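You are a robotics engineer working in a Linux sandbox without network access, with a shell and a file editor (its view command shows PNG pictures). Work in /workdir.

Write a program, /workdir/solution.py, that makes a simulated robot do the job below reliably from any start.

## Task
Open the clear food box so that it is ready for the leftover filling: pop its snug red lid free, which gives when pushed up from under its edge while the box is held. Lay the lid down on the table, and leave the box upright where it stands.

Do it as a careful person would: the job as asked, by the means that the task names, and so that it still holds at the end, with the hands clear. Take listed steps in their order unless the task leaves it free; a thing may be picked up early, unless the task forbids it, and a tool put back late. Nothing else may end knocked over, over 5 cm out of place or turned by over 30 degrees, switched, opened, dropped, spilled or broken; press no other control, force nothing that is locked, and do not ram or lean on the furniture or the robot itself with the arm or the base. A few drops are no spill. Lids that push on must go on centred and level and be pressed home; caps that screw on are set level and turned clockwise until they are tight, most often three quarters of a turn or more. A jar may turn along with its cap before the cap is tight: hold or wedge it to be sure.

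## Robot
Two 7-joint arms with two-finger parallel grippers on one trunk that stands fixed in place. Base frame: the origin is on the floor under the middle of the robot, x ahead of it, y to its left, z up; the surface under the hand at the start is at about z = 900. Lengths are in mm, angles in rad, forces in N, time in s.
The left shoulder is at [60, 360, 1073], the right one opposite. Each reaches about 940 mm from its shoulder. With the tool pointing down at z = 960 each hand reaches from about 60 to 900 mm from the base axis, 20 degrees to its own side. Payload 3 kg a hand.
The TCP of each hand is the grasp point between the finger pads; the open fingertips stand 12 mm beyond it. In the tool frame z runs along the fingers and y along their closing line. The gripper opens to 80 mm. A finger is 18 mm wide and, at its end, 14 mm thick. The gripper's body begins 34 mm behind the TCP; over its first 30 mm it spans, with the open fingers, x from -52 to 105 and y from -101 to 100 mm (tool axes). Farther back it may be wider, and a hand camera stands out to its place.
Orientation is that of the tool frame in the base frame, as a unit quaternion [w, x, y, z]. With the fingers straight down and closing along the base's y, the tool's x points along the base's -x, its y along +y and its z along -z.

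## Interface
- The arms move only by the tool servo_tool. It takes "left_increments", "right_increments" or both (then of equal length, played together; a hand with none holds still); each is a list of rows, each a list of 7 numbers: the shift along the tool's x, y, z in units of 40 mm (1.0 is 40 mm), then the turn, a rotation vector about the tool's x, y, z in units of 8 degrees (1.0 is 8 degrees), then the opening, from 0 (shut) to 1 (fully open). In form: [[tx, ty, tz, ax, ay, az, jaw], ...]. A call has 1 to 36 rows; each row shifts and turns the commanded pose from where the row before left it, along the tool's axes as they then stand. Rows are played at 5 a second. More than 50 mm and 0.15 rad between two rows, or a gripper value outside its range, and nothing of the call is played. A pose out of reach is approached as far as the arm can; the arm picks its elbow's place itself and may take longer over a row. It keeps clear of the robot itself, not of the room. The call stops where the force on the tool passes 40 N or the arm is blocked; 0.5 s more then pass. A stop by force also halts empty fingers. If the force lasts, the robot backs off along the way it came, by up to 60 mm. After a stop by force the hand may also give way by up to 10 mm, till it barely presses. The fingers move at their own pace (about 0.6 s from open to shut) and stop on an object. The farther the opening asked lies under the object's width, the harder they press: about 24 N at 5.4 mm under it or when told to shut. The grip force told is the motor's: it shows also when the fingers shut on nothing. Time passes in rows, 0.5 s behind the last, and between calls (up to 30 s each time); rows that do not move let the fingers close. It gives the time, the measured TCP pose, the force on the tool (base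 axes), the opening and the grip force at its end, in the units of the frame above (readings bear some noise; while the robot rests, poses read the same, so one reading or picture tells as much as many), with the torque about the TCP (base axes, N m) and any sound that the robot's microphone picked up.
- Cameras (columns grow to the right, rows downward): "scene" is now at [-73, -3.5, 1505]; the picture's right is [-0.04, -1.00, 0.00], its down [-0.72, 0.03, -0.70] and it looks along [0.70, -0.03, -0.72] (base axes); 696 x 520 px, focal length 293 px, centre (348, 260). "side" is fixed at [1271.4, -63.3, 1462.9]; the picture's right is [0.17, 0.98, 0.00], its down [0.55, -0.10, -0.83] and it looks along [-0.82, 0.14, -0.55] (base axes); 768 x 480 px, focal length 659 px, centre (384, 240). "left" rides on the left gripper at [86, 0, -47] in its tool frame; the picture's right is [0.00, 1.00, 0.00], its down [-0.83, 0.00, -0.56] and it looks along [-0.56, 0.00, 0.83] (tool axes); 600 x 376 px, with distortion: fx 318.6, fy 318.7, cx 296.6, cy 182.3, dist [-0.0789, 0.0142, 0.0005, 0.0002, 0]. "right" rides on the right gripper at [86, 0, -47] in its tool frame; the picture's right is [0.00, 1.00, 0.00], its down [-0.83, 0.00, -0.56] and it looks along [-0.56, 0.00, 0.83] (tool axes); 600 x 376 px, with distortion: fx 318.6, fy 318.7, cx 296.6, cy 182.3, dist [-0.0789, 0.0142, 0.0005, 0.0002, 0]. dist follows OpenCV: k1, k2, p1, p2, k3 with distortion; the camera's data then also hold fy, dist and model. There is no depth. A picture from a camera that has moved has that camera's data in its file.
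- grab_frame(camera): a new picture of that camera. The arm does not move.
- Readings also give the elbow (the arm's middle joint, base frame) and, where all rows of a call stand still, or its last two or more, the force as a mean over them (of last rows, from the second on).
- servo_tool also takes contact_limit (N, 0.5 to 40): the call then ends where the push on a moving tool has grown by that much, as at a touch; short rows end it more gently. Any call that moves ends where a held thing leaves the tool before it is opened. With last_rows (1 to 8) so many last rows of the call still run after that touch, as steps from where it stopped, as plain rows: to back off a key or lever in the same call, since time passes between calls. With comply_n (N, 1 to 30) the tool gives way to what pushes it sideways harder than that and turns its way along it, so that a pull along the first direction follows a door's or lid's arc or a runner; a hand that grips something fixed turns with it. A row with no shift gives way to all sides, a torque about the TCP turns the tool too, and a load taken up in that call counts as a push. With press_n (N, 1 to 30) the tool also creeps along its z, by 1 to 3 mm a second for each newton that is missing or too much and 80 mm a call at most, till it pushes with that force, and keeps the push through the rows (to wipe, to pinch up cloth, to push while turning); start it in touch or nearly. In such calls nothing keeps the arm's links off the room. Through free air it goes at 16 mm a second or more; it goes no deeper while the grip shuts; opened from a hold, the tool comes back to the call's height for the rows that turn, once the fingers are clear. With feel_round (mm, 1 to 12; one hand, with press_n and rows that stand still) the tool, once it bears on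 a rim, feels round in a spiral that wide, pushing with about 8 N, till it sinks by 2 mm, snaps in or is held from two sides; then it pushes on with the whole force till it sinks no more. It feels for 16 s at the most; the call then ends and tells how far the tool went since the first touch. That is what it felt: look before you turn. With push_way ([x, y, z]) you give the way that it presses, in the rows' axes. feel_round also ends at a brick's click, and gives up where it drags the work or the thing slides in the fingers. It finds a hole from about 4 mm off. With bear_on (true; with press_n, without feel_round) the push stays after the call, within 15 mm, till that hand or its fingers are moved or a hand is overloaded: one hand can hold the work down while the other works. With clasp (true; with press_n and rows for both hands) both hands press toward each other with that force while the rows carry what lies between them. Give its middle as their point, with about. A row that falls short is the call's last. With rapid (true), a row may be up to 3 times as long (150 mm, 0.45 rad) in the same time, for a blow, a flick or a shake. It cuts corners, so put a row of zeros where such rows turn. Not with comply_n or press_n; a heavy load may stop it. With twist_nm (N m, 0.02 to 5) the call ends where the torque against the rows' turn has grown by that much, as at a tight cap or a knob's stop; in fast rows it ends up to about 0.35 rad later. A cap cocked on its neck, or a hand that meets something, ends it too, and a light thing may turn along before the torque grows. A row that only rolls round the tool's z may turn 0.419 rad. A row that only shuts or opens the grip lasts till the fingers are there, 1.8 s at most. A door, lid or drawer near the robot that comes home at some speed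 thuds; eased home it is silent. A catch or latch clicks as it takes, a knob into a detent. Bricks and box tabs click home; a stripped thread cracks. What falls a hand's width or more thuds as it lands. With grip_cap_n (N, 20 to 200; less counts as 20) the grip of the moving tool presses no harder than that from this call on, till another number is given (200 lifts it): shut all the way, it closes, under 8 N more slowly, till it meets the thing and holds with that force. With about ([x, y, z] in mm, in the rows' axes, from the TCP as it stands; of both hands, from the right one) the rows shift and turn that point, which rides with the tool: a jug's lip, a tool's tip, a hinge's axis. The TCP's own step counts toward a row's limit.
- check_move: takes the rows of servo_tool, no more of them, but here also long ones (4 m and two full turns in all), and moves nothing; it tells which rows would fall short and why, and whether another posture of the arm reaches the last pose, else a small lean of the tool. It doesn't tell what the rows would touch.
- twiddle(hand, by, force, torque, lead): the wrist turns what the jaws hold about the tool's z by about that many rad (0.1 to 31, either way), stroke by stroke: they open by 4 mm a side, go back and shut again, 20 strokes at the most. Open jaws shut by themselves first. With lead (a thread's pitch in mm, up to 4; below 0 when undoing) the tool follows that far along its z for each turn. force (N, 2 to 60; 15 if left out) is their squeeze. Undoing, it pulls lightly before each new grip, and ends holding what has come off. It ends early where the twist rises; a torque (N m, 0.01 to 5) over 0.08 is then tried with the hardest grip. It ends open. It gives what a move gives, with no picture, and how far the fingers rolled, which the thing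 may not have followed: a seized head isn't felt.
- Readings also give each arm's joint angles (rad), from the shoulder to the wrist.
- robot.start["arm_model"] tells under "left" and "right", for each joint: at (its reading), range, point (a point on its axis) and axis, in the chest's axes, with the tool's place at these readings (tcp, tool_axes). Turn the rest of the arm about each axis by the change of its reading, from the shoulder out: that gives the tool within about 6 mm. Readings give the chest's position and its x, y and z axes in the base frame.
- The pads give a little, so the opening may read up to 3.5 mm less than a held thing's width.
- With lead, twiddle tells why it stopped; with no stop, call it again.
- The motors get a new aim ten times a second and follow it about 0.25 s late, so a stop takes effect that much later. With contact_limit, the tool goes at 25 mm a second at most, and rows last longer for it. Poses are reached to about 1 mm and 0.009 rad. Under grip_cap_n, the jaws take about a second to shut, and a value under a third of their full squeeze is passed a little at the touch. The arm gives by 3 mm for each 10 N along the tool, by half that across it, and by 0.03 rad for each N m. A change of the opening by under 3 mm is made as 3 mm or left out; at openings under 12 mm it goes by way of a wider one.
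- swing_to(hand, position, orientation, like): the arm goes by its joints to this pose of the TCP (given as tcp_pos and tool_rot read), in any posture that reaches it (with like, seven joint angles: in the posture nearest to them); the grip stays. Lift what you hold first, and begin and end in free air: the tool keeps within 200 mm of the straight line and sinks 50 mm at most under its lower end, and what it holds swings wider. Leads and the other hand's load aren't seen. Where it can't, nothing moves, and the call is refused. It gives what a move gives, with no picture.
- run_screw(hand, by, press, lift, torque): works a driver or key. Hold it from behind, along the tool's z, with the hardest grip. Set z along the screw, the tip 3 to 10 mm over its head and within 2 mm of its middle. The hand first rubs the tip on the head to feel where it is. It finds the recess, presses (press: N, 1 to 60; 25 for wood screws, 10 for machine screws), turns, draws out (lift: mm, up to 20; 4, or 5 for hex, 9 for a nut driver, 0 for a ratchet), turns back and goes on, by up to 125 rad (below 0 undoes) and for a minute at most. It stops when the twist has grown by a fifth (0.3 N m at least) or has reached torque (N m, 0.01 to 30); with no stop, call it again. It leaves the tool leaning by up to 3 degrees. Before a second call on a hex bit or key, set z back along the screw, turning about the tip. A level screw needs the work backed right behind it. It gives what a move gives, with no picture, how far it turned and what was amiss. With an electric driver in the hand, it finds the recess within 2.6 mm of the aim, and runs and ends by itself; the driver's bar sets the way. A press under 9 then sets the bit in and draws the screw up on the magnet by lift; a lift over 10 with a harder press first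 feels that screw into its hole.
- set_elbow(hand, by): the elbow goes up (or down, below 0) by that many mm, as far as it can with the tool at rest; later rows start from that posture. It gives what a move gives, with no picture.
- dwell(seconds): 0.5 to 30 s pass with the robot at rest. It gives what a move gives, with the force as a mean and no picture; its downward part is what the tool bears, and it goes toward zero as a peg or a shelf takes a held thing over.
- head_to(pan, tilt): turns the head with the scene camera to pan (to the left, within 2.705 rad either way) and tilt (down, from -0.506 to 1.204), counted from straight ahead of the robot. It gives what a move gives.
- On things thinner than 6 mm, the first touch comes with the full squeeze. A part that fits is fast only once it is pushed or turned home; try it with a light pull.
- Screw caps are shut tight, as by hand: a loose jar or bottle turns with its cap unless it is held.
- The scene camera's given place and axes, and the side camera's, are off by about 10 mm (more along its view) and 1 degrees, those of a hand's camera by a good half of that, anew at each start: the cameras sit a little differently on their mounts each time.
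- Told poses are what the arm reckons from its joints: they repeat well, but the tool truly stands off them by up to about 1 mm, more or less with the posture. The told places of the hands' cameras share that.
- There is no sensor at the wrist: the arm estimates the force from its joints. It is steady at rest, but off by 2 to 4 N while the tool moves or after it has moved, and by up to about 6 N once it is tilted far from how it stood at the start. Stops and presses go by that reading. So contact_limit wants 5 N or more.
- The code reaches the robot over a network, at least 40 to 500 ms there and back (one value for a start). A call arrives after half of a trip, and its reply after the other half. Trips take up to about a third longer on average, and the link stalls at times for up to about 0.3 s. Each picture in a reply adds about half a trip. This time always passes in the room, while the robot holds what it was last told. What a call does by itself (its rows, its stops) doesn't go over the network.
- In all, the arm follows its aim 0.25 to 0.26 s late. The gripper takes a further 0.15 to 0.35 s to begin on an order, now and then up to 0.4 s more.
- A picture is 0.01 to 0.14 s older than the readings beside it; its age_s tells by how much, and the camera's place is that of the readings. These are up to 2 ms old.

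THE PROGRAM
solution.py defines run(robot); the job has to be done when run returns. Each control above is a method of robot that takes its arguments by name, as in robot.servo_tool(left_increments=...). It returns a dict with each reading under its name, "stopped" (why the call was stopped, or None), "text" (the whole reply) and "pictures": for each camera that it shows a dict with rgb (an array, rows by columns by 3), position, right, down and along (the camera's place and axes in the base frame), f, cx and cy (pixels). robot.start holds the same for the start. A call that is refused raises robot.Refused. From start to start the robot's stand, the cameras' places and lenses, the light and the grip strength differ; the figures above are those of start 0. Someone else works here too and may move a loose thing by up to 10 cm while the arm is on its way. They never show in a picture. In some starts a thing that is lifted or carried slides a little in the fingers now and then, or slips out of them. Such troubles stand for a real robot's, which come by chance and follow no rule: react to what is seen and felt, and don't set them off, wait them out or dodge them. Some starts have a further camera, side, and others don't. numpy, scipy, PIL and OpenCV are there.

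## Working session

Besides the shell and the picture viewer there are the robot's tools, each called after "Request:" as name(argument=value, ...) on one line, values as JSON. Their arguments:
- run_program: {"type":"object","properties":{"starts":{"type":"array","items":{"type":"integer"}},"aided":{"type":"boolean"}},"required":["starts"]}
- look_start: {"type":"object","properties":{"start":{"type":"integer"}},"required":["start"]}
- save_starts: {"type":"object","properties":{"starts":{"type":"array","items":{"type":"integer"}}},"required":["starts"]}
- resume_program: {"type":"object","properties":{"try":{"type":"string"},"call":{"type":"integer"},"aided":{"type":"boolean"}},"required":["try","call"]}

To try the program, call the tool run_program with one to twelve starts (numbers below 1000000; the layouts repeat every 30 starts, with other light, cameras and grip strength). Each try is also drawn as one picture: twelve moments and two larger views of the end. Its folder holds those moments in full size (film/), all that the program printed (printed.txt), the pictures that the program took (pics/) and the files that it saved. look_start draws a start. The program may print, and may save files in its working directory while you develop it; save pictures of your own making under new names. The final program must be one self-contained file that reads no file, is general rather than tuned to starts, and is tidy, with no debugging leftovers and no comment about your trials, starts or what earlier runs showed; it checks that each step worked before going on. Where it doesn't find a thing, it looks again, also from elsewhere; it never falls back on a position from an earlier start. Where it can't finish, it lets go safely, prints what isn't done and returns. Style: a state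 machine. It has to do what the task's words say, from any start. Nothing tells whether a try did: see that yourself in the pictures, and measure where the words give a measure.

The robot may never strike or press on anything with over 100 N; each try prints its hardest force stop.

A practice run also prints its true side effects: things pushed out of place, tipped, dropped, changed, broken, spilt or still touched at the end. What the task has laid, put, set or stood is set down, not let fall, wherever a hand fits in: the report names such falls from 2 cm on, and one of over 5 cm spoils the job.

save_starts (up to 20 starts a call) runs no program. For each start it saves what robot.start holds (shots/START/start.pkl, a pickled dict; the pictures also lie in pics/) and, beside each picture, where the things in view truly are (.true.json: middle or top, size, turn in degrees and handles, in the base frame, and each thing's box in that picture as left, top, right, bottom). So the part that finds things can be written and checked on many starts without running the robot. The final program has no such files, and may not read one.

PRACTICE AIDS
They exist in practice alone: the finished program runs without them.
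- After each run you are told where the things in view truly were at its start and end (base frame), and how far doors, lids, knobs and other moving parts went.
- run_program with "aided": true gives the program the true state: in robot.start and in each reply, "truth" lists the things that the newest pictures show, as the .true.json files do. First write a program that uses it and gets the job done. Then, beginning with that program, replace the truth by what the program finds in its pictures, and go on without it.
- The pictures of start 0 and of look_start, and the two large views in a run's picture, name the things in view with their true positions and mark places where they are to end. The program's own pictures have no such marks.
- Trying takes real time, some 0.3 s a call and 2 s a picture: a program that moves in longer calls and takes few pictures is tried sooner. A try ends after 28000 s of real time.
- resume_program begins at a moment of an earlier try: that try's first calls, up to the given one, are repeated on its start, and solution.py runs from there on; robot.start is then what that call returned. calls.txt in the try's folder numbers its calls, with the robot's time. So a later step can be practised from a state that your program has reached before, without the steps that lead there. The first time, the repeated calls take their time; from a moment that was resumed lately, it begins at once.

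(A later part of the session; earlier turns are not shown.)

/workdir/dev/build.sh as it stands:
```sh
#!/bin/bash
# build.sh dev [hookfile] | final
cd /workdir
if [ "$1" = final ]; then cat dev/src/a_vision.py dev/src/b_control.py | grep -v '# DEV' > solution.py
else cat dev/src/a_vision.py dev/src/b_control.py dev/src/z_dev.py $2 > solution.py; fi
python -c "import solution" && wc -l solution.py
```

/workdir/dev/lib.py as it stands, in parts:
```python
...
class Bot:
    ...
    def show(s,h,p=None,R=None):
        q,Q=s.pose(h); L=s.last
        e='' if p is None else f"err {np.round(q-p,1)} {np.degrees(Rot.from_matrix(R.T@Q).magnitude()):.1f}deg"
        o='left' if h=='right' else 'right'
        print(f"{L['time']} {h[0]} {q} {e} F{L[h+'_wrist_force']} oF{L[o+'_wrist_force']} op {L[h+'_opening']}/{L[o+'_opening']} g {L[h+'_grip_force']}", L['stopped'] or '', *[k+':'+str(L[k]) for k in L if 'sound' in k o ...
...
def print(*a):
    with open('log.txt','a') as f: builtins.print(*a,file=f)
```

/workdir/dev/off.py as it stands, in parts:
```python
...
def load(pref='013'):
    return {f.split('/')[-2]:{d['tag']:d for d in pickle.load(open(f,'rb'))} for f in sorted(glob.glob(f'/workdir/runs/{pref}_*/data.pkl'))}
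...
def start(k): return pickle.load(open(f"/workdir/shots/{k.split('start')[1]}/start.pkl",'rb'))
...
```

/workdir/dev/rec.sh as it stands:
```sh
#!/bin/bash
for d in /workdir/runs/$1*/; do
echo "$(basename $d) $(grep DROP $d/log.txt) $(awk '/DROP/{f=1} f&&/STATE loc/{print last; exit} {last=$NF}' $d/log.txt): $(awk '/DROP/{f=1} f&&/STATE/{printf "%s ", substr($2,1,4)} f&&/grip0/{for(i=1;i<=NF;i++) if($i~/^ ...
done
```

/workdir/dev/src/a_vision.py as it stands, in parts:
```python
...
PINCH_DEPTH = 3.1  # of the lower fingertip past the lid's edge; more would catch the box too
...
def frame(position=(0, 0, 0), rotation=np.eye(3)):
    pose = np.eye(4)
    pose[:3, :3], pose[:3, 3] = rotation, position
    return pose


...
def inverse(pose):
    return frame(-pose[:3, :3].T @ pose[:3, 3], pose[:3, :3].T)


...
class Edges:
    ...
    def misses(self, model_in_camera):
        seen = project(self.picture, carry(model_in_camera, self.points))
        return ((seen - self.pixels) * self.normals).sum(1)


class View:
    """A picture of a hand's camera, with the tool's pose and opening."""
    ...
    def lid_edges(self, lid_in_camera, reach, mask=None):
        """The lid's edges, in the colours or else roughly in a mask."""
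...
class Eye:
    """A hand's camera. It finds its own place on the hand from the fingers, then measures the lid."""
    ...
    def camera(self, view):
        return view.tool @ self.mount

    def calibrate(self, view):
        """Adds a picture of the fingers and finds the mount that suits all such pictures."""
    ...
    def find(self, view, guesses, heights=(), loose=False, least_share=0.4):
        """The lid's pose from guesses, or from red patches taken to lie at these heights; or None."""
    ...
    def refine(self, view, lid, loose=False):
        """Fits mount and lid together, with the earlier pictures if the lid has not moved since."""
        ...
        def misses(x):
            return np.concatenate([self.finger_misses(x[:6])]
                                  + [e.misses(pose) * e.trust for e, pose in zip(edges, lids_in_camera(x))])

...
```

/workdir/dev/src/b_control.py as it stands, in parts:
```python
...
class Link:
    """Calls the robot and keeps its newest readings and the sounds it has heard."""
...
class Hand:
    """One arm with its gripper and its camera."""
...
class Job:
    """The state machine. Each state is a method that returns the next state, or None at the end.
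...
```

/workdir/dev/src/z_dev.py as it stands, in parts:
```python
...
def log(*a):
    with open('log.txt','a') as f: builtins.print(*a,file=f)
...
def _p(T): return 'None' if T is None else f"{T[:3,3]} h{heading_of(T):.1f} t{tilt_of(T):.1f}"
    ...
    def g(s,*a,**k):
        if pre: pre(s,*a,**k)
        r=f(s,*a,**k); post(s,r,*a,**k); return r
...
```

Request:
run_program(starts=[0,1,2,3,4,5,6,7,8,9,10,11], aided=true)

```text
start 0: the program ran to its end; ended at 143 s after 93 calls; force stops 0; side effects: none; picture: runs/019_start0/film.png
truly, at the start (base frame, mm): food box middle [780.0, 50.0, 930.0], turned -90.0 degrees; lid middle [780.0, 50.0, 959.0], turned -90.0 degrees
truly, at the end (base frame, mm): food box middle [781.0, 150.0, 930.0], turned -90.0 degrees; lid middle [663.0, 111.0, 913.0], turned -89.0 degrees; left table drawer middle [829.0, 350.0, 778.0], slid to 0.0 (shut 0.0, open 360.0); leaf print tea towel middle [1155.0, 411.0, 901.0], its own corners [[843.0, 604.0, 901.0], [868.0, 184.0, 901.0], [1467.0, 219.0, 901.0], [1442.0, 638.0, 901.0]], 100% lying open; bamboo chopping board middle [1175.0, 367.0, 912.0], turned -90.0 degrees
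truly, parts that move: right table drawer slides from 0 (shut) to 360 (open) mm: 0 at the start, 0 to 0 on the way, 0 at the end; left table drawer slides from 0 (shut) to 360 (open) mm: 0 at the start, 0 to 0 on the way, 0 at the end
Done: the box stands open in its place and its lid lies on the table.

start 1: the program ran to its end; ended at 127 s after 89 calls; force stops 0; side effects: food box was pushed out of place; picture: runs/019_start1/film.png
truly, at the start (base frame, mm): food box middle [830.0, 0.0, 930.0], turned -90.0 degrees; lid middle [830.0, 0.0, 959.0], turned -90.0 degrees
truly, at the end (base frame, mm): food box middle [738.0, 2.0, 930.0], turned -94.0 degrees; lid middle [749.0, 204.0, 913.0], turned -95.0 degrees; right table drawer middle [879.0, -300.0, 778.0], slid to 0.0 (shut 0.0, open 360.0)
truly, parts that move: right table drawer slides from 0 (shut) to 360 (open) mm: 0 at the start, 0 to 0 on the way, 0 at the end; left table drawer slides from 0 (shut) to 360 (open) mm: 0 at the start, 0 to 0 on the way, 0 at the end
Done: the box stands open in its place and its lid lies on the table.

start 2: the program ran to its end; ended at 125 s after 100 calls; force stops 0; side effects: none; picture: runs/019_start2/film.png
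truly, at the start (base frame, mm): food box middle [780.0, 0.0, 930.0], turned -90.0 degrees; lid middle [780.0, 0.0, 959.0], turned -90.0 degrees
truly, at the end (base frame, mm): food box middle [686.0, 0.0, 930.0], turned -85.0 degrees; lid middle [720.0, -199.0, 913.0], turned -84.0 degrees; left table drawer middle [829.0, 300.0, 778.0], slid to 0.0 (shut 0.0, open 360.0)
truly, parts that move: right table drawer slides from 0 (shut) to 360 (open) mm: 0 at the start, 0 to 0 on the way, 0 at the end; left table drawer slides from 0 (shut) to 360 (open) mm: 0 at the start, 0 to 0 on the way, 0 at the end
Done: the box stands open in its place and its lid lies on the table.

start 3: the program ran to its end; ended at 129 s after 96 calls; force stops 0; side effects: none; picture: runs/019_start3/film.png
truly, at the start (base frame, mm): food box middle [780.0, 50.0, 930.0], turned -90.0 degrees; lid middle [780.0, 50.0, 959.0], turned -90.0 degrees
truly, at the end (base frame, mm): food box middle [710.0, 120.0, 930.0], turned -70.0 degrees; lid middle [654.0, -62.0, 913.0], turned -70.0 degrees; left table drawer middle [829.0, 350.0, 778.0], slid to 0.0 (shut 0.0, open 360.0)
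truly, parts that move: right table drawer slides from 0 (shut) to 360 (open) mm: 0 at the start, 0 to 0 on the way, 0 at the end; left table drawer slides from 0 (shut) to 360 (open) mm: 0 at the start, 0 to 0 on the way, 0 at the end
Done: the box stands open in its place and its lid lies on the table.

start 4: the program ran to its end; ended at 105 s after 85 calls; force stops 0; side effects: none; picture: runs/019_start4/film.png
truly, at the start (base frame, mm): food box middle [830.0, 0.0, 930.0], turned -90.0 degrees; lid middle [830.0, 0.0, 959.0], turned -90.0 degrees
truly, at the end (base frame, mm): food box middle [830.0, -100.0, 930.0], turned -90.0 degrees; lid middle [715.0, -49.0, 913.0], turned -89.0 degrees; right table drawer middle [879.0, -300.0, 778.0], slid to 0.0 (shut 0.0, open 360.0); stained baking tray middle [1139.0, -360.0, 912.0], turned -89.0 degrees; burnt pumpkin scrap middle [1232.0, -226.0, 904.0], turned -90.0 degrees
truly, parts that move: right table drawer slides from 0 (shut) to 360 (open) mm: 0 at the start, 0 to 0 on the way, 0 at the end; left table drawer slides from 0 (shut) to 360 (open) mm: 0 at the start, 0 to 0 on the way, 0 at the end
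Done: the box stands open in its place and its lid lies on the table.

start 5: the program ran to its end; ended at 120 s after 93 calls; force stops 0; side effects: none; picture: runs/019_start5/film.png
truly, at the start (base frame, mm): food box middle [780.0, 0.0, 930.0], turned -90.0 degrees; lid middle [780.0, 0.0, 959.0], turned -90.0 degrees
truly, at the end (base frame, mm): food box middle [809.0, 42.0, 930.0], turned -81.0 degrees; lid middle [695.0, -16.0, 913.0], turned -80.0 degrees; left table drawer middle [829.0, 300.0, 778.0], slid to 0.0 (shut 0.0, open 360.0); right table drawer middle [829.0, -300.0, 778.0], slid to 0.0 (shut 0.0, open 360.0); glass mixing bowl middle [1102.0, 2.0, 951.0], turned -90.0 degrees; pumpkin filling middle [1098.0, 1.0, 932.0]; leaf print tea towel middle [1155.0, 361.0, 901.0], its own corners [[843.0, 554.0, 901.0], [868.0, 134.0, 901.0], [1467.0, 169.0, 901.0], [1442.0, 588.0, 901.0]], 100% lying open; bamboo chopping board middle [1175.0, 318.0, 912.0], turned -90.0 degrees
truly, parts that move: right table drawer slides from 0 (shut) to 360 (open) mm: 0 at the start, 0 to 0 on the way, 0 at the end; left table drawer slides from 0 (shut) to 360 (open) mm: 0 at the start, 0 to 0 on the way, 0 at the end
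Done: the box stands open in its place and its lid lies on the table.

start 6: the program ran to its end; ended at 142 s after 84 calls; force stops 0; side effects: none; picture: runs/019_start6/film.png
truly, at the start (base frame, mm): food box middle [780.0, 50.0, 930.0], turned -90.0 degrees; lid middle [780.0, 50.0, 959.0], turned -90.0 degrees
truly, at the end (base frame, mm): food box middle [721.0, -18.0, 930.0], turned -110.0 degrees; lid middle [658.0, 141.0, 913.0], turned -111.0 degrees; right table drawer middle [829.0, -250.0, 778.0], slid to 0.0 (shut 0.0, open 360.0)
truly, parts that move: right table drawer slides from 0 (shut) to 360 (open) mm: 0 at the start, 0 to 0 on the way, 0 at the end; left table drawer slides from 0 (shut) to 360 (open) mm: 0 at the start, 0 to 0 on the way, 0 at the end
Done: the box stands open in its place and its lid lies on the table.

start 7: the program ran to its end; ended at 105 s after 84 calls; force stops 0; side effects: food box was pushed out of place; picture: runs/019_start7/film.png
truly, at the start (base frame, mm): food box middle [830.0, 0.0, 930.0], turned -90.0 degrees
truly, at the end (base frame, mm): food box middle [840.0, 96.0, 930.0], turned -100.0 degrees; lid middle [735.0, 153.0, 913.0], turned -100.0 degrees; right table drawer middle [879.0, -300.0, 778.0], slid to 0.0 (shut 0.0, open 360.0); glass mixing bowl middle [1152.0, 2.0, 951.0], turned -90.0 degrees; left table drawer middle [879.0, 300.0, 778.0], slid to 0.0 (shut 0.0, open 360.0); pumpkin filling middle [1148.0, 1.0, 932.0]
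truly, parts that move: right table drawer slides from 0 (shut) to 360 (open) mm: 0 at the start, 0 to 0 on the way, 0 at the end; left table drawer slides from 0 (shut) to 360 (open) mm: 0 at the start, 0 to 0 on the way, 0 at the end
Done: the box stands open in its place and its lid lies on the table.

start 8: the program ran to its end; ended at 130 s after 86 calls; force stops 0; side effects: none; picture: runs/019_start8/film.png
truly, at the start (base frame, mm): food box middle [780.0, 0.0, 930.0], turned -90.0 degrees; lid middle [780.0, 0.0, 959.0], turned -90.0 degrees; left table drawer middle [829.0, 300.0, 778.0], slid to 0.0 (shut 0.0, open 360.0)
truly, at the end (base frame, mm): food box middle [840.0, -60.0, 930.0], turned -102.0 degrees; lid middle [736.0, 12.0, 913.0], turned -102.0 degrees; right table drawer middle [829.0, -300.0, 778.0], slid to 0.0 (shut 0.0, open 360.0); stained baking tray middle [1089.0, -360.0, 912.0], turned -89.0 degrees; left table drawer middle [829.0, 300.0, 778.0], slid to 0.0 (shut 0.0, open 360.0); glass mixing bowl middle [1102.0, 2.0, 951.0], turned -90.0 degrees; pumpkin filling middle [1098.0, 1.0, 932.0]; burnt pumpkin scrap middle [1182.0, -226.0, 904.0], turned -90.0 degrees
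truly, parts that move: left table drawer slides from 0 (shut) to 360 (open) mm: 0 at the start, 0 to 0 on the way, 0 at the end; right table drawer slides from 0 (shut) to 360 (open) mm: 0 at the start, 0 to 0 on the way, 0 at the end
Done: the box stands open in its place and its lid lies on the table.

start 9: the program ran to its end; ended at 119 s after 91 calls; force stops 0; side effects: none; picture: runs/019_start9/film.png
truly, at the start (base frame, mm): food box middle [780.0, 50.0, 930.0], turned -90.0 degrees; lid middle [780.0, 50.0, 959.0], turned -90.0 degrees
truly, at the end (base frame, mm): food box middle [811.0, 140.0, 930.0], turned -110.0 degrees; lid middle [719.0, 218.0, 913.0], turned -110.0 degrees; left table drawer middle [829.0, 350.0, 778.0], slid to 0.0 (shut 0.0, open 360.0); right table drawer middle [829.0, -250.0, 778.0], slid to 0.0 (shut 0.0, open 360.0); glass mixing bowl middle [1103.0, 52.0, 951.0], turned -90.0 degrees; pumpkin filling middle [1098.0, 51.0, 932.0]
truly, parts that move: right table drawer slides from 0 (shut) to 360 (open) mm: 0 at the start, 0 to 0 on the way, 0 at the end; left table drawer slides from 0 (shut) to 360 (open) mm: 0 at the start, 0 to 0 on the way, 0 at the end
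Done: the box stands open in its place and its lid lies on the table.

start 10: the program ran to its end; ended at 152 s after 93 calls; force stops 0; side effects: none; picture: runs/019_start10/film.png
truly, at the start (base frame, mm): food box middle [830.0, 0.0, 930.0], turned -90.0 degrees; lid middle [830.0, 0.0, 959.0], turned -90.0 degrees
truly, at the end (base frame, mm): food box middle [795.0, 8.0, 930.0], turned -76.0 degrees; lid middle [719.0, -167.0, 913.0], turned -76.0 degrees; left table drawer middle [879.0, 300.0, 778.0], slid to 0.0 (shut 0.0, open 360.0); right table drawer middle [879.0, -300.0, 778.0], slid to 0.0 (shut 0.0, open 360.0)
truly, parts that move: right table drawer slides from 0 (shut) to 360 (open) mm: 0 at the start, 0 to 0 on the way, 0 at the end; left table drawer slides from 0 (shut) to 360 (open) mm: 0 at the start, 0 to 0 on the way, 0 at the end
Done: the box stands open in its place and its lid lies on the table.

start 11: the program ran to its end; ended at 136 s after 97 calls; force stops 0; side effects: none; picture: runs/019_start11/film.png
truly, at the start (base frame, mm): food box middle [780.0, 0.0, 930.0], turned -90.0 degrees; lid middle [780.0, 0.0, 959.0], turned -90.0 degrees; left table drawer middle [829.0, 300.0, 778.0], slid to 0.0 (shut 0.0, open 360.0)
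truly, at the end (base frame, mm): food box middle [781.0, 101.0, 930.0], turned -90.0 degrees; lid middle [669.0, 62.0, 913.0], turned -89.0 degrees; left table drawer middle [829.0, 300.0, 778.0], slid to 0.0 (shut 0.0, open 360.0); leaf print tea towel middle [1155.0, 361.0, 901.0], its own corners [[843.0, 554.0, 901.0], [868.0, 134.0, 901.0], [1467.0, 169.0, 901.0], [1442.0, 588.0, 901.0]], 100% lying open; bamboo chopping board middle [1175.0, 318.0, 912.0], turned -90.0 degrees
truly, parts that move: left table drawer slides from 0 (shut) to 360 (open) mm: 0 at the start, 0 to 0 on the way, 0 at the end; right table drawer slides from 0 (shut) to 360 (open) mm: 0 at the start, 0 to 0 on the way, 0 at the end
Done: the box stands open in its place and its lid lies on the table.
```

```bash
cd /workdir; dev/rec.sh 019
```

```text
019_start0 DROP moved 0 100 0 lid[663,111,913]y1t3: hold back find hold (op77.8) surv pinc (op19.2) pop_ carr lay_ loca chec | food[781,150,930]y0t0 lid[663,111,913]y1t3  END True True True
019_start1 DROP moved -95 0 0 lid[749,204,913]y-5t3: hold back hold (op77.5) surv pinc (op19.1) pop_ carr lay_ loca chec | food[738,2,930]y-4t0 lid[749,204,913]y-5t3  END True True True
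019_start10 DROP moved -40 20 28 lid[719,-167,913]y14t3: hold back find hold (op78.0) surv pinc (op19.2) pop_ carr lay_ loca chec | food[795,8,930]y14t0 lid[719,-167,913]y14t3  END True True True
019_start11 DROP moved 0 100 0 lid[669,62,913]y1t3: hold back find hold (op78.0) surv pinc (op18.9) pop_ carr lay_ loca chec | food[781,101,930]y0t0 lid[669,62,913]y1t3  END True True True
019_start2 DROP moved -95 0 5 lid[720,-199,913]y6t3: hold back find hold (op77.4) surv pinc (op18.9) pop_ carr lay_ loca chec | food[686,0,930]y5t0 lid[720,-199,913]y6t3  END True True True
019_start3 DROP moved -70 70 20 lid[654,-62,913]y20t3: hold back find hold (op77.7) surv pinc (op18.9) pop_ carr lay_ loca chec | food[710,120,930]y20t0 lid[654,-62,913]y20t3  END True True True
019_start4 DROP moved 0 -100 0 lid[715,-49,913]y1t3: hold back hold (op77.6) surv pinc (op18.9) pop_ carr lay_ loca chec | food[830,-100,930]y0t0 lid[715,-49,913]y1t3  END True True True
019_start5 DROP moved 50 70 15 lid[695,-16,913]y10t3: hold back find hold (op77.6) surv pinc (op19.1) pop_ carr lay_ loca chec | food[809,42,930]y9t0 lid[695,-16,913]y10t3  END True True True
019_start6 DROP moved -60 -70 -20 lid[658,141,913]y-21t3: hold back hold (op77.5) surv pinc (op19.0) pop_ carr lay_ loca chec | food[721,-18,930]y-20t0 lid[658,141,913]y-21t3  END True True True
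019_start7 DROP moved 10 95 -10 lid[735,153,913]y-10t3: hold back hold (op78.0) surv pinc (op19.4) pop_ carr lay_ loca chec | food[840,96,930]y-10t0 lid[735,153,913]y-10t3  END True True True
019_start8 DROP moved 60 -60 -12 lid[736,12,913]y-12t3: hold back hold (op77.7) surv pinc (op19.2) pop_ carr lay_ loca chec | food[840,-60,930]y-12t0 lid[736,12,913]y-12t3  END True True True
019_start9 DROP moved 30 90 -20 lid[719,218,913]y-20t3: hold back hold (op77.5) surv pinc (op19.0) pop_ carr lay_ loca chec | food[811,140,930]y-20t0 lid[719,218,913]y-20t3  END True True True
```

```bash
cd /workdir; for s in $(seq 0 11); do awk '/DROP/{f=1} f' runs/019_start$s/log.txt | grep -E 'FAIL|None|spot' | cut -c1-170 | sed "s/^/$s:/"; done; awk '/DROP/{f=1} f' runs/019_start0/log.txt | cut -c1-170 | head -52
```

```text
0:    spot [-116.  -40.] 0.002
1:    spot [-44. 200.] 0.177
1:    spot [  0. 200.] 0.000
2:    spot [ -36. -200.] 0.247
2:    spot [  16. -200.] 0.001
3:    spot [-116. -120.] 0.185
3:    spot [-116. -152.] 0.115
4:    spot [-116.   48.] 0.000
5:    spot [-124.  -40.] 0.005
6:    spot [-116.  128.] 0.117
7:    spot [-116.   40.] 0.003
8:    spot [-116.   48.] 0.008
9:    spot [-116.   40.] 0.005
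9:    spot [-116.   40.] 0.001
10:    spot [-116. -152.] 0.025
11:    spot [-116.  -40.] 0.001
DROP moved 0 100 0
STATE hold_box
  42.0 r grip80 g0.0  [ 570.  -249.8 1200.3]  F[-1.3, 0.7, 0.0] op80.0   food[780,150,930]y0t0 lid[780,150,959]y0t0
  44.5 r swing  [ 783.7 -131.6 1082.7] err[ 0.1 -0.3 -0.3] F[-1.4, 0.6, -0.7] op80.0   food[780,150,930]y0t0 lid[780,150,959]y0t0
  45.6 r move  [ 783.6 -131.6 1082.8] err[-0.  -0.3 -0.2] F[-0.7, 0.4, -0.3] op80.0   food[780,150,930]y0t0 lid[780,150,959]y0t0
    find#5 [782.9 149.2 950.3] h0.0 t0.0 share 0.98 cal True
    refine [782.6 149.3 951.1] h0.1 t0.0 n 1 mount [-8.6  0.3  4.2] [ 0.3 -0.1  0.2]
STATE back_off
  49.5 r grip80 g0.2  [ 783.6 -131.7 1082.8]  F[-0.7, 0.5, -0.2] op80.0   food[780,150,930]y0t0 lid[780,150,959]y0t0
STATE find_box
  50.5 l move  [ 563.1  305.5 1152.3] err[0. 0. 0.] F[-1.0, -0.6, -0.9] op80.0   food[780,150,930]y0t0 lid[780,150,959]y0t0
  52.2 l swing  [ 599.6  199.6 1229.9] err[-0.4 -0.4 -0.1] F[-0.7, -1.7, -1.6] op80.0   food[780,150,930]y0t0 lid[780,150,959]y0t0
  53.3 r move  [ 784.  -130.7 1099. ] err[ 0.3 -0.1 -1. ] F[-3.4, -0.3, -1.3] op80.0   food[780,150,930]y0t0 lid[780,150,959]y0t0
  55.8 r swing  [ 600.3 -200.3 1229.8] err[ 0.3 -0.3 -0.2] F[-2.2, 0.2, -0.6] op80.0   food[780,150,930]y0t0 lid[780,150,959]y0t0
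    find#6 [787.5 145.8 931.6] h0.2 t0.0 share 0.91 cal True
    find#7 [779.6 154.7 953.3] h0.2 t0.0 share 0.93 cal True
STATE hold_box
  63.2 l grip80 g0.1  [ 600.   200.2 1230.1]  F[-0.6, -1.7, -1.8] op80.0   food[780,150,930]y0t0 lid[780,150,959]y0t0
  65.9 l swing  [ 778.7  345.1 1092.3] err[-0.1  0.4  0.3] F[-0.1, -1.9, -0.9] op80.0   food[780,150,930]y0t0 lid[780,150,959]y0t0
  67.0 l move  [ 778.7  344.8 1092.3] err[-0.1  0.1  0.3] F[0.1, -2.3, -0.9] op80.0   food[780,150,930]y0t0 lid[780,150,959]y0t0
    find#8 [780.2 148.6 954.6] h0.2 t0.0 share 0.99 cal True
    refine [780.1 148.4 954.8] h0.2 t0.0 n 1 mount [ 1.5 -0.2 -4. ] [ 0.1  0.1 -0.2]
  71.1 l move  [779.5 287.8 973.2] err[-0.1 -0.6 -0.3] F[-0.4, -2.1, -1.4] op80.0   food[780,150,930]y0t0 lid[780,150,959]y0t0
    find#9 [780.2 149.7 953.1] h0.3 t0.0 share 0.97 cal True
    refine [780.1 149.8 952. ] h0.3 t0.0 n 2 mount [ 1.4 -1.3 -3.5] [-0.6  0.1 -0.2]
  74.7 l move  [779.6 259.4 933.7] err[ 0.  -0.4  0. ] F[-0.5, 0.4, -3.4] op80.0   food[780,150,930]y0t0 lid[780,150,959]y0t0
    find#10 [779.8 150.  952.7] h0.3 t0.0 share 0.94 cal True
    refine [779.8 149.7 951.9] h0.3 t0.0 n 3 mount [ 1.1 -1.4 -3.5] [-0.6  0.2 -0.3]
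  78.0 l move  [779.4 259.7 933.6] err[ 0.1 -0.   0. ] F[-0.9, 0.7, -3.9] op80.0   food[780,150,930]y0t0 lid[780,150,959]y0t0
  79.5 l move  [779.  239.9 933.3] err[-0.4  0.2 -0.3] F[-1.3, -0.5, -3.8] op80.0   food[780,150,930]y0t0 lid[780,150,959]y0t0
  81.9 l move  [779.7 212.3 933.6] err[ 0.2 -0.4  0. ] F[-0.8, -3.1, -3.1] op80.0   food[780,150,930]y0t0 lid[780,150,959]y0t0
  84.1 l grip0 g23.6  [779.6 212.6 933.5]  F[-0.7, -2.5, -3.4] op77.8   food[780,150,930]y0t0 lid[780,150,959]y0t0
STATE survey
  87.2 r swing  [ 610.3  -80.3 1130.4] err[ 0.5 -0.  -0.2] F[-1.0, -1.2, 0.1] op80.0   food[780,150,930]y0t0 lid[780,150,959]y0t0
    find#11 [777.9 151.7 948.4] h1.0 t0.0 share 0.88 cal True
    refine [780.8 149.6 951.3] h0.2 t0.0 n 2 mount [-7.3  0.3  4.1] [ 0.3 -0.7  0.4]
    spot [-116.  -40.] 0.002
STATE pinch_lid
  91.9 r move  [ 651.2  108.6 1039.7] err[ 0.1 -0.5 -0.5] F[-1.8, 0.1, -0.6] op40.0   food[780,150,930]y0t0 lid[780,150,959]y0t0
    find#12 [780.8 148.1 948.7] h0.1 t0.0 share 0.78 cal True
    refine [780.6 149.2 949.1] h0.3 t0.0 n 3 mount [-7.7 -0.2  4.5] [-0.  -0.6  0.3]
  95.8 r move  [699.1 134.4 993.5] err[-0.2  0.6  0.5] F[-2.4, -0.6, -1.8] op40.0   food[780,150,930]y0t0 lid[780,150,959]y0t0
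    find#13 [780.4 147.9 948.8] h-0.0 t0.0 share 0.73 cal True
    refine [780.5 148.8 948.6] h0.3 t0.0 n 4 mount [-7.9 -0.2  4.5] [-0.1 -0.5  0.3]
  99.3 r move  [719.2 143.7 974.7] err[0.3 0.2 0.5] F[-2.1, -0.7, -0.1] op40.0   food[780,150,930]y0t0 lid[780,150,959]y0t0
    find#14 [782.4 148.4 946.5] h0.2 t0.0 share 0.60 cal True
    refine [780.9 147.4 948.9] h-0.1 t0.0 n 4 mount [-7.7  1.   3.8] [ 0.8 -0.6  0.4]
  103.4 r move  [732.  142.1 962.4] err[-0.4 -0.3  0.2] F[0.1, -1.1, -1.5] op40.0   food[781,150,930]y0t0 lid[781,150,959]y0t0
  105.2 r grip0 g23.8  [732.3 142.1 962.8]  F[1.3, -1.7, 0.4] op19.2   food[780,150,930]y0t0 lid[780,150,959]y0t0
STATE pop_lid
    tension -2.2
  109.1 r move  [732.7 142.7 976.4] err[ 0.4  0.6 -0.4] F[0.1, -1.7, -1.8] op19.2  pop food[781,150,930]y0t0 lid[781,150,973]y0t0
```

View /workdir/runs/019_start3/film.png

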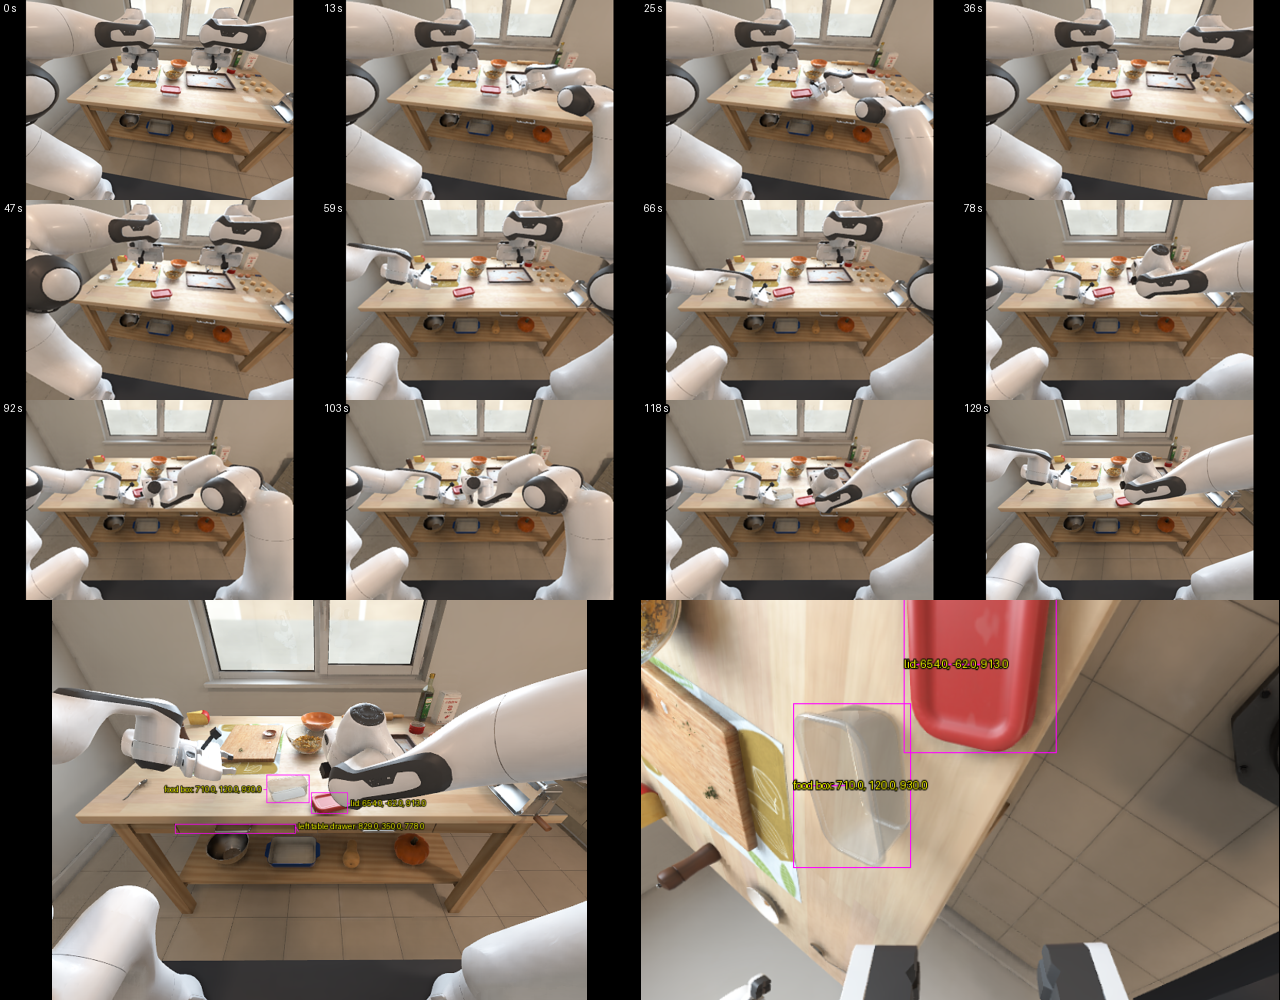

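```bash
cd /workdir; cat > dev/pinch_err.py <<'E'
import sys,glob,re,numpy as np
for d in sorted(sum([glob.glob(f'/workdir/runs/{p}*/') for p in sys.argv[1:]],[])):
    L=open(d+'log.txt').read().split('\n')
    i=[k for k,l in enumerate(L) if l.startswith('STATE pinch')]
    if not i: continue
    i=i[0]; j=next(k for k in range(i+1,len(L)) if L[k].startswith('STATE'))
    ref=[l for l in L[i:j] if 'refine' in l][-1]; g=[l for l in L[i:j] if 'grip0' in l]
    h=[l for l in L[:i] if 'refine' in l][-2]
    f=lambda l:np.array(re.search(r'\[(.*?)\]',l).group(1).split(),float)
    print(d.split('/')[-2],g[0].split()[1] if g else '',f(ref),'holder',f(h),'diff',np.round(f(ref)-f(h),1),re.search(r'op[\d.]+',g[0]).group(0) if g else '',ref[ref.index('mount'):])
E
python dev/pinch_err.py 016 018 019
```

```text
016_start200 l [7.804e+02 7.000e-01 9.508e+02] holder [7.803e+02 2.000e-01 9.516e+02] diff [ 0.1  0.5 -0.8] op19.5 mount [ -5.7   6.7 -11.4] [0.4 0.4 0.1]
016_start201 l [829.8  -1.1 950.9] holder [8.298e+02 1.000e-01 9.509e+02] diff [ 0.  -1.2  0. ] op19.6 mount [-0.9  0.4 -6.2] [ 0.1  0.2 -0.1]
016_start202 l [7.801e+02 1.000e-01 9.503e+02] holder [7.799e+02 4.000e-01 9.522e+02] diff [ 0.2 -0.3 -1.9] op19.2 mount [-1.7  5.2 -1.2] [-0.1 -0.6 -0.7]
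016_start203 l [ 8.299e+02 -1.000e-01  9.511e+02] holder [830.1   0.  951.7] diff [-0.2 -0.1 -0.6] op19.4 mount [ 1.  -1.4 -0.8] [0.3 0.1 0.1]
016_start204 l [ 7.793e+02 -6.000e-01  9.508e+02] holder [ 7.797e+02 -2.000e-01  9.515e+02] diff [-0.4 -0.4 -0.7] op19.5 mount [-3.  -5.1  1.6] [ 0.   0.2 -0.3]
016_start205 l [7.801e+02 2.000e-01 9.513e+02] holder [ 7.801e+02 -1.000e-01  9.512e+02] diff [0.  0.3 0.1] op19.5 mount [-0.9  1.7 -7.8] [ 0.5 -0.7 -0.2]
016_start206 l [ 7.796e+02 -9.000e-01  9.504e+02] holder [ 7.800e+02 -5.000e-01  9.517e+02] diff [-0.4 -0.4 -1.3] op19.2 mount [2.8 4.  1.6] [ 0.2 -0.2  0.2]
016_start207 l [7.797e+02 1.000e-01 9.515e+02] holder [ 7.807e+02 -6.000e-01  9.517e+02] diff [-1.   0.7 -0.2] op19.2 mount [-1.   2.4 -4.1] [-0.6  0.3  0.5]
016_start208 l [7.792e+02 3.000e-01 9.507e+02] holder [7.798e+02 1.000e-01 9.516e+02] diff [-0.6  0.2 -0.9] op19.4 mount [ 1.7 -0.8  1.4] [ 0.3 -0.  -0.2]
016_start209 l [ 7.794e+02 -6.000e-01  9.503e+02] holder [780.1  -0.  952. ] diff [-0.7 -0.6 -1.7] op19.6 mount [-2.3  7.1 -6.9] [ 0.   0.2 -0.1]
016_start210 l [779.6  50.4 951.2] holder [780.   50.  951.8] diff [-0.4  0.4 -0.6] op19.2 mount [ 6.6 -3.9 -3.4] [ 0.   0.  -0.2]
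016_start211 l [ 8.294e+02 -9.000e-01  9.509e+02] holder [ 8.309e+02 -7.000e-01  9.522e+02] diff [-1.5 -0.2 -1.3] op19.2 mount [-6.3 -1.  -0.6] [-0.4 -0.  -0.1]
018_start0 l [779.7  49.5 950.7] holder [780.3  49.  952.1] diff [-0.6  0.5 -1.4] op19.5 mount [ 0.8 -1.7 -3.2] [-0.7  0.2 -0.3]
018_start1 l [ 8.298e+02 -1.000e-01  9.511e+02] holder [8.299e+02 6.000e-01 9.520e+02] diff [-0.1 -0.7 -0.9] op19.1 mount [-1.5  2.3  1.7] [-0.1  0.1  0.1]
018_start10 l [ 8.301e+02 -2.000e-01  9.507e+02] holder [ 8.299e+02 -3.000e-01  9.522e+02] diff [ 0.2  0.1 -1.5] op19.2 mount [-4.   1.6  0.6] [-0.4 -0.  -0.4]
018_start11 l [ 7.792e+02 -1.000e-01  9.511e+02] holder [7.798e+02 3.000e-01 9.514e+02] diff [-0.6 -0.4 -0.3] op19.1 mount [-0.8 -5.1 -5.6] [ 0.4 -0.1  0.3]
018_start2 l [7.792e+02 1.000e-01 9.507e+02] holder [780.1  -0.  951.7] diff [-0.9  0.1 -1. ] op18.9 mount [2.3 0.5 0.1] [ 0.   0.5 -0.2]
018_start3 l [779.6  49.3 951. ] holder [779.8  49.6 951.9] diff [-0.2 -0.3 -0.9] op19.2 mount [ 0.9  0.7 -0.8] [-0.2  0.  -0.1]
018_start4 l [829.   -1.  951.2] holder [ 8.305e+02 -1.000e-01  9.516e+02] diff [-1.5 -0.9 -0.4] op19.1 mount [-2.8 -3.2  6.7] [ 0.4  0.  -0.3]
018_start5 l [780.    1.4 951.6] holder [ 7.800e+02 -4.000e-01  9.505e+02] diff [0.  1.8 1.1] op19.1 mount [-3.6 -1.2  0.1] [ 0.4  0.8 -0.5]
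018_start6 l [779.6  49.3 951.2] holder [780.   49.5 952.1] diff [-0.4 -0.2 -0.9] op19.2 mount [-2.  -3.2 -1.3] [-0.3 -0.2  0. ]
018_start7 l [ 8.298e+02 -7.000e-01  9.511e+02] holder [ 8.300e+02 -2.000e-01  9.516e+02] diff [-0.2 -0.5 -0.5] op19.4 mount [-1.5  1.6 -6.1] [ 0.3 -0.5  0. ]
018_start8 l [7.792e+02 3.000e-01 9.505e+02] holder [ 7.802e+02 -7.000e-01  9.517e+02] diff [-1.   1.  -1.2] op19.4 mount [4.7 2.4 0.5] [-0.1  0.2 -0.2]
018_start9 l [779.7  50.4 950.7] holder [779.7  49.6 952.2] diff [ 0.   0.8 -1.5] op19.0 mount [0.3 2.7 4.4] [ 0.8  0.4 -0.6]
019_start0 r [780.9 147.4 948.9] holder [779.8 149.7 951.9] diff [ 1.1 -2.3 -3. ] op19.2 mount [-7.7  1.   3.8] [ 0.8 -0.6  0.4]
019_start1 l [737.6   1.8 951.1] holder [737.4   2.8 951.9] diff [ 0.2 -1.  -0.8] op19.1 mount [-0.6  3.   2.5] [0.  0.  0.1]
019_start10 r [794.1   8.5 951.7] holder [794.9   8.3 951.6] diff [-0.8  0.2  0.1] op19.2 mount [ 4.7 -0.7 -4.2] [ 0.3 -0.2 -0.1]
019_start11 r [779.8 102.2 950.5] holder [780.9 101.2 951.2] diff [-1.1  1.  -0.7] op18.9 mount [3.6 0.4 0.3] [-0.  -0.3  0.1]
019_start2 r [6.854e+02 9.000e-01 9.512e+02] holder [6.857e+02 6.000e-01 9.515e+02] diff [-0.3  0.3 -0.3] op18.9 mount [ 0.9 -0.9  6.5] [-0.1  0.  -0.1]
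019_start3 r [709.2 119.6 951.4] holder [709.5 120.3 950.8] diff [-0.3 -0.7  0.6] op18.9 mount [-5.6 -2.5 12.1] [0.5 0.1 0.1]
019_start4 l [ 829.3 -100.8  951.5] holder [830.4 -99.6 952.1] diff [-1.1 -1.2 -0.6] op18.9 mount [-1.7 -2.9  7.1] [ 0.2  0.  -0.2]
019_start5 r [808.1  42.5 950.5] holder [809.2  43.4 952.3] diff [-1.1 -0.9 -1.8] op19.1 mount [ 0.2 -1.8  1.9] [-0.3  0.2  0.1]
019_start6 l [720.8 -18.7 951.4] holder [721.3 -19.1 952. ] diff [-0.5  0.4 -0.6] op19.0 mount [-0.3 -2.8 -0.5] [-0.4 -0.1 -0. ]
019_start7 l [839.4  95.1 951. ] holder [840.   94.9 951.4] diff [-0.6  0.2 -0.4] op19.4 mount [-0.   1.5 -6.2] [ 0.3 -0.7  0. ]
019_start8 l [839.4 -60.7 951. ] holder [840.2 -60.7 951.5] diff [-0.8  0.  -0.5] op19.2 mount [ 3.4  1.  -0.3] [-0.5  0.4 -0.2]
019_start9 l [810.8 140.  950.9] holder [808.3 138.3 951. ] diff [ 2.5  1.7 -0.1] op19.0 mount [0.5 1.5 4.2] [ 0.7  0.4 -0.7]
```

```bash
cd /workdir; cat > dev/show.py <<'E'
import sys,pickle,numpy as np,cv2
sys.path.insert(0,'/workdir')
exec(open('/workdir/dev/src/a_vision.py').read())
run,hand=sys.argv[1],sys.argv[2]; ids=[int(v) for v in sys.argv[3].split(',')]; lid=frame([float(v) for v in sys.argv[4].split(',')])
V=pickle.load(open(f'/workdir/runs/{run}/views.pkl','rb'))
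eye=None; out=[]
for i,(n,p,t,o,h,tr) in enumerate(V):
    if n!=hand or i<ids[0]: continue
    v=View(p,t,o)
    if eye is None: eye=Eye(v)
    elif not h: eye.calibrate(v)
    if i in ids:
        L=eye.refine(v,eye.find(v,[lid],[951]))
        print(i,np.round(L[:3,3],1),np.round(eye.error[:3],1),np.round(np.degrees(eye.error[3:]),2))
        im=cv2.resize(p['rgb'],None,fx=1.3,fy=1.3).copy()
        lc=inverse(eye.camera(v))@L; e=v.lid_edges(lc,3); m=e.misses(lc)
        for q,mm,tt in zip(e.pixels,m,e.trust): cv2.circle(im,tuple(int(x) for x in q*1.3),2,(0,0,255) if tt<1 else (0,255,0) if abs(mm)<0.7 else (255,255,0),-1)
        f=eye.fingers[-1]; m=f.misses(inverse(eye.mount))
        for q,mm in zip(f.pixels,m): cv2.circle(im,tuple(int(x) for x in q*1.3),1,(0,255,0) if abs(mm)<0.7 else (255,255,0),-1)
        out.append(im)
while len(out)%2: out.append(0*out[0])
cv2.imwrite('/workdir/dev/show.png',np.vstack([np.hstack(out[k:k+2]) for k in range(0,len(out),2)])[...,::-1])
E
python dev/show.py 019_start0 right 11,12,13,14 780,150,951.3
```

```text
11 [778.2 150.4 949.2] [-9.4  1.1  4.7] [ 0.13 -0.22  0.08]
12 [780.5 146.5 949.3] [-8.6  1.9  4.2] [ 0.7  -0.59  0.23]
13 [780.5 147.5 948.7] [-8.6  1.6  4.3] [ 0.54 -0.54  0.25]
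14 [781.  147.5 948.9] [-8.5  1.7  4.2] [ 0.56 -0.64  0.28]
```

View /workdir/dev/show.png

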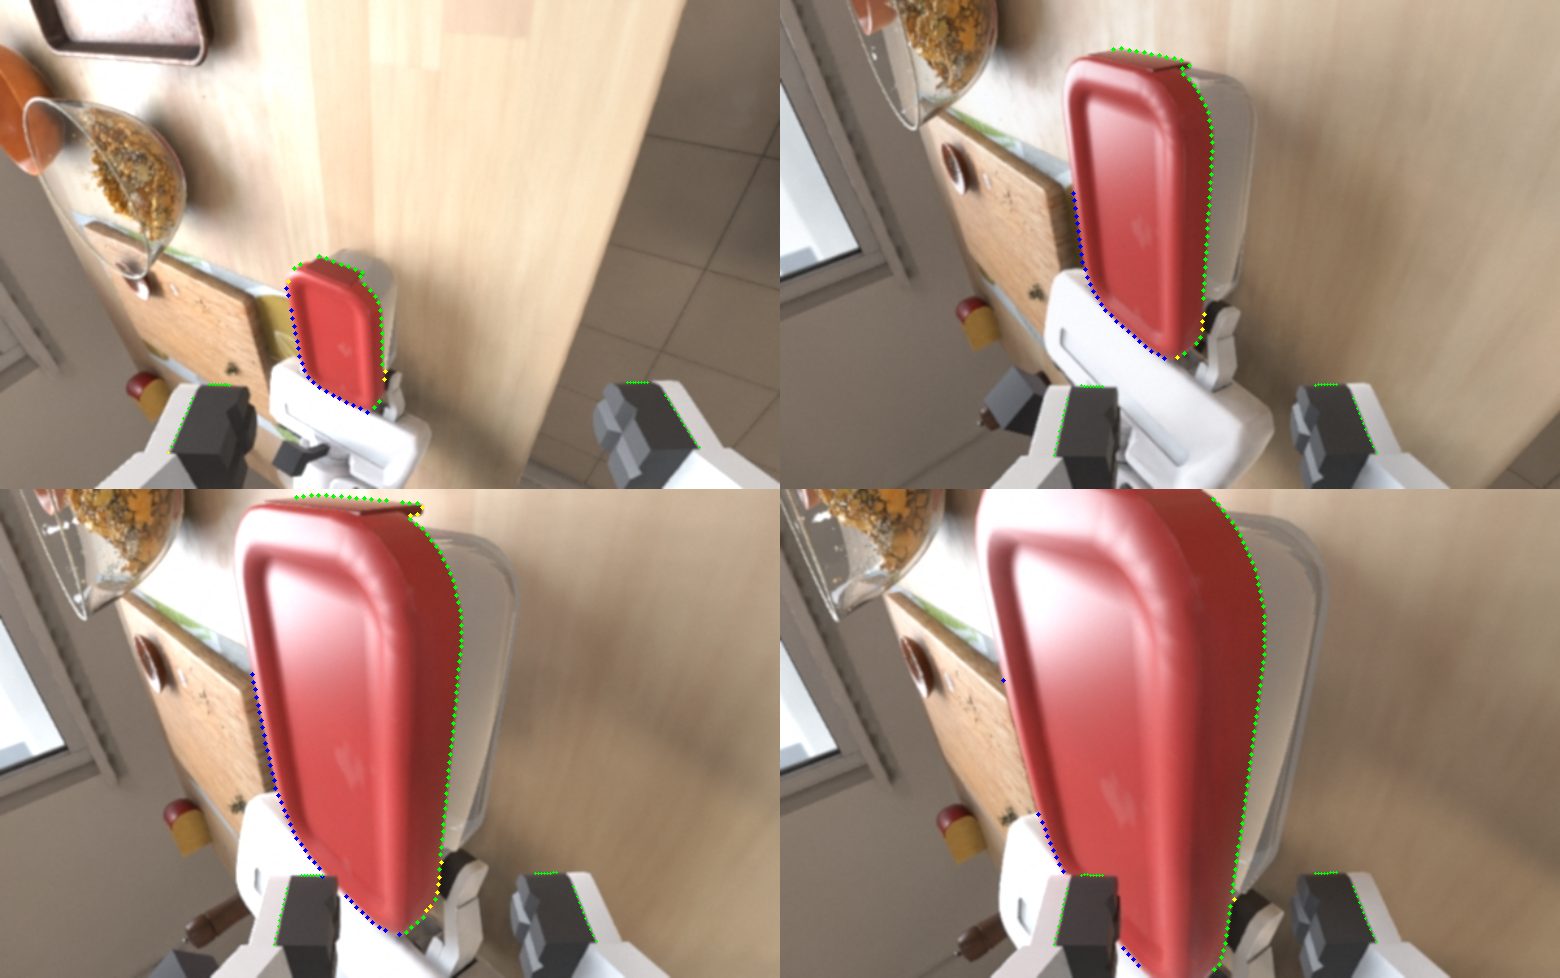

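```bash
cd /workdir
cat > dev/hook_fault.py <<'E'

import os,re
_run=run
def run(robot):
    global PINCH_DEPTH, rough_lid
    c=int(re.search(r'start(\d+)',os.getcwd()).group(1))%12
    log('DROP fault',c)
    if c<6: PINCH_DEPTH=[-1.5,0.3,1.5,5,6.5,8][c]
    if c in (6,7):
        n=[0]; f=Eye.find; r=rough_lid; lim=3 if c==6 else 99
        def find(s,*a,**k):
            return None if n[0]<lim else f(s,*a,**k)
        def rough_lid(p):
            n[0]+=1; log('rough',_p(r(p))); return None
        Eye.find=find
    if c==8:
        hp=Job.hold_pose
        Job.hold_pose=lambda s,d,h,side=None: (frame([7,0,0]) if s.visits.get(s.hold_box)==1 and d<100 else np.eye(4))@hp(s,d,h,side)
    if c==9:
        call=Link.call
        def quiet(s,*a,**k):
            r=call(s,*a,**k); s.sounds=''; return r
        Link.call=quiet
    if c in (10,11):
        sw=Hand.swing; m=[0]
        def swing(s,g,p):
            m[0]+=1
            return sw(s,frame([900,0,0])@g if m[0]==c-9 else g,p)
        Hand.swing=swing
    _run(robot)
E
dev/build.sh dev dev/hook_fault.py
```

```text
1052 solution.py
```

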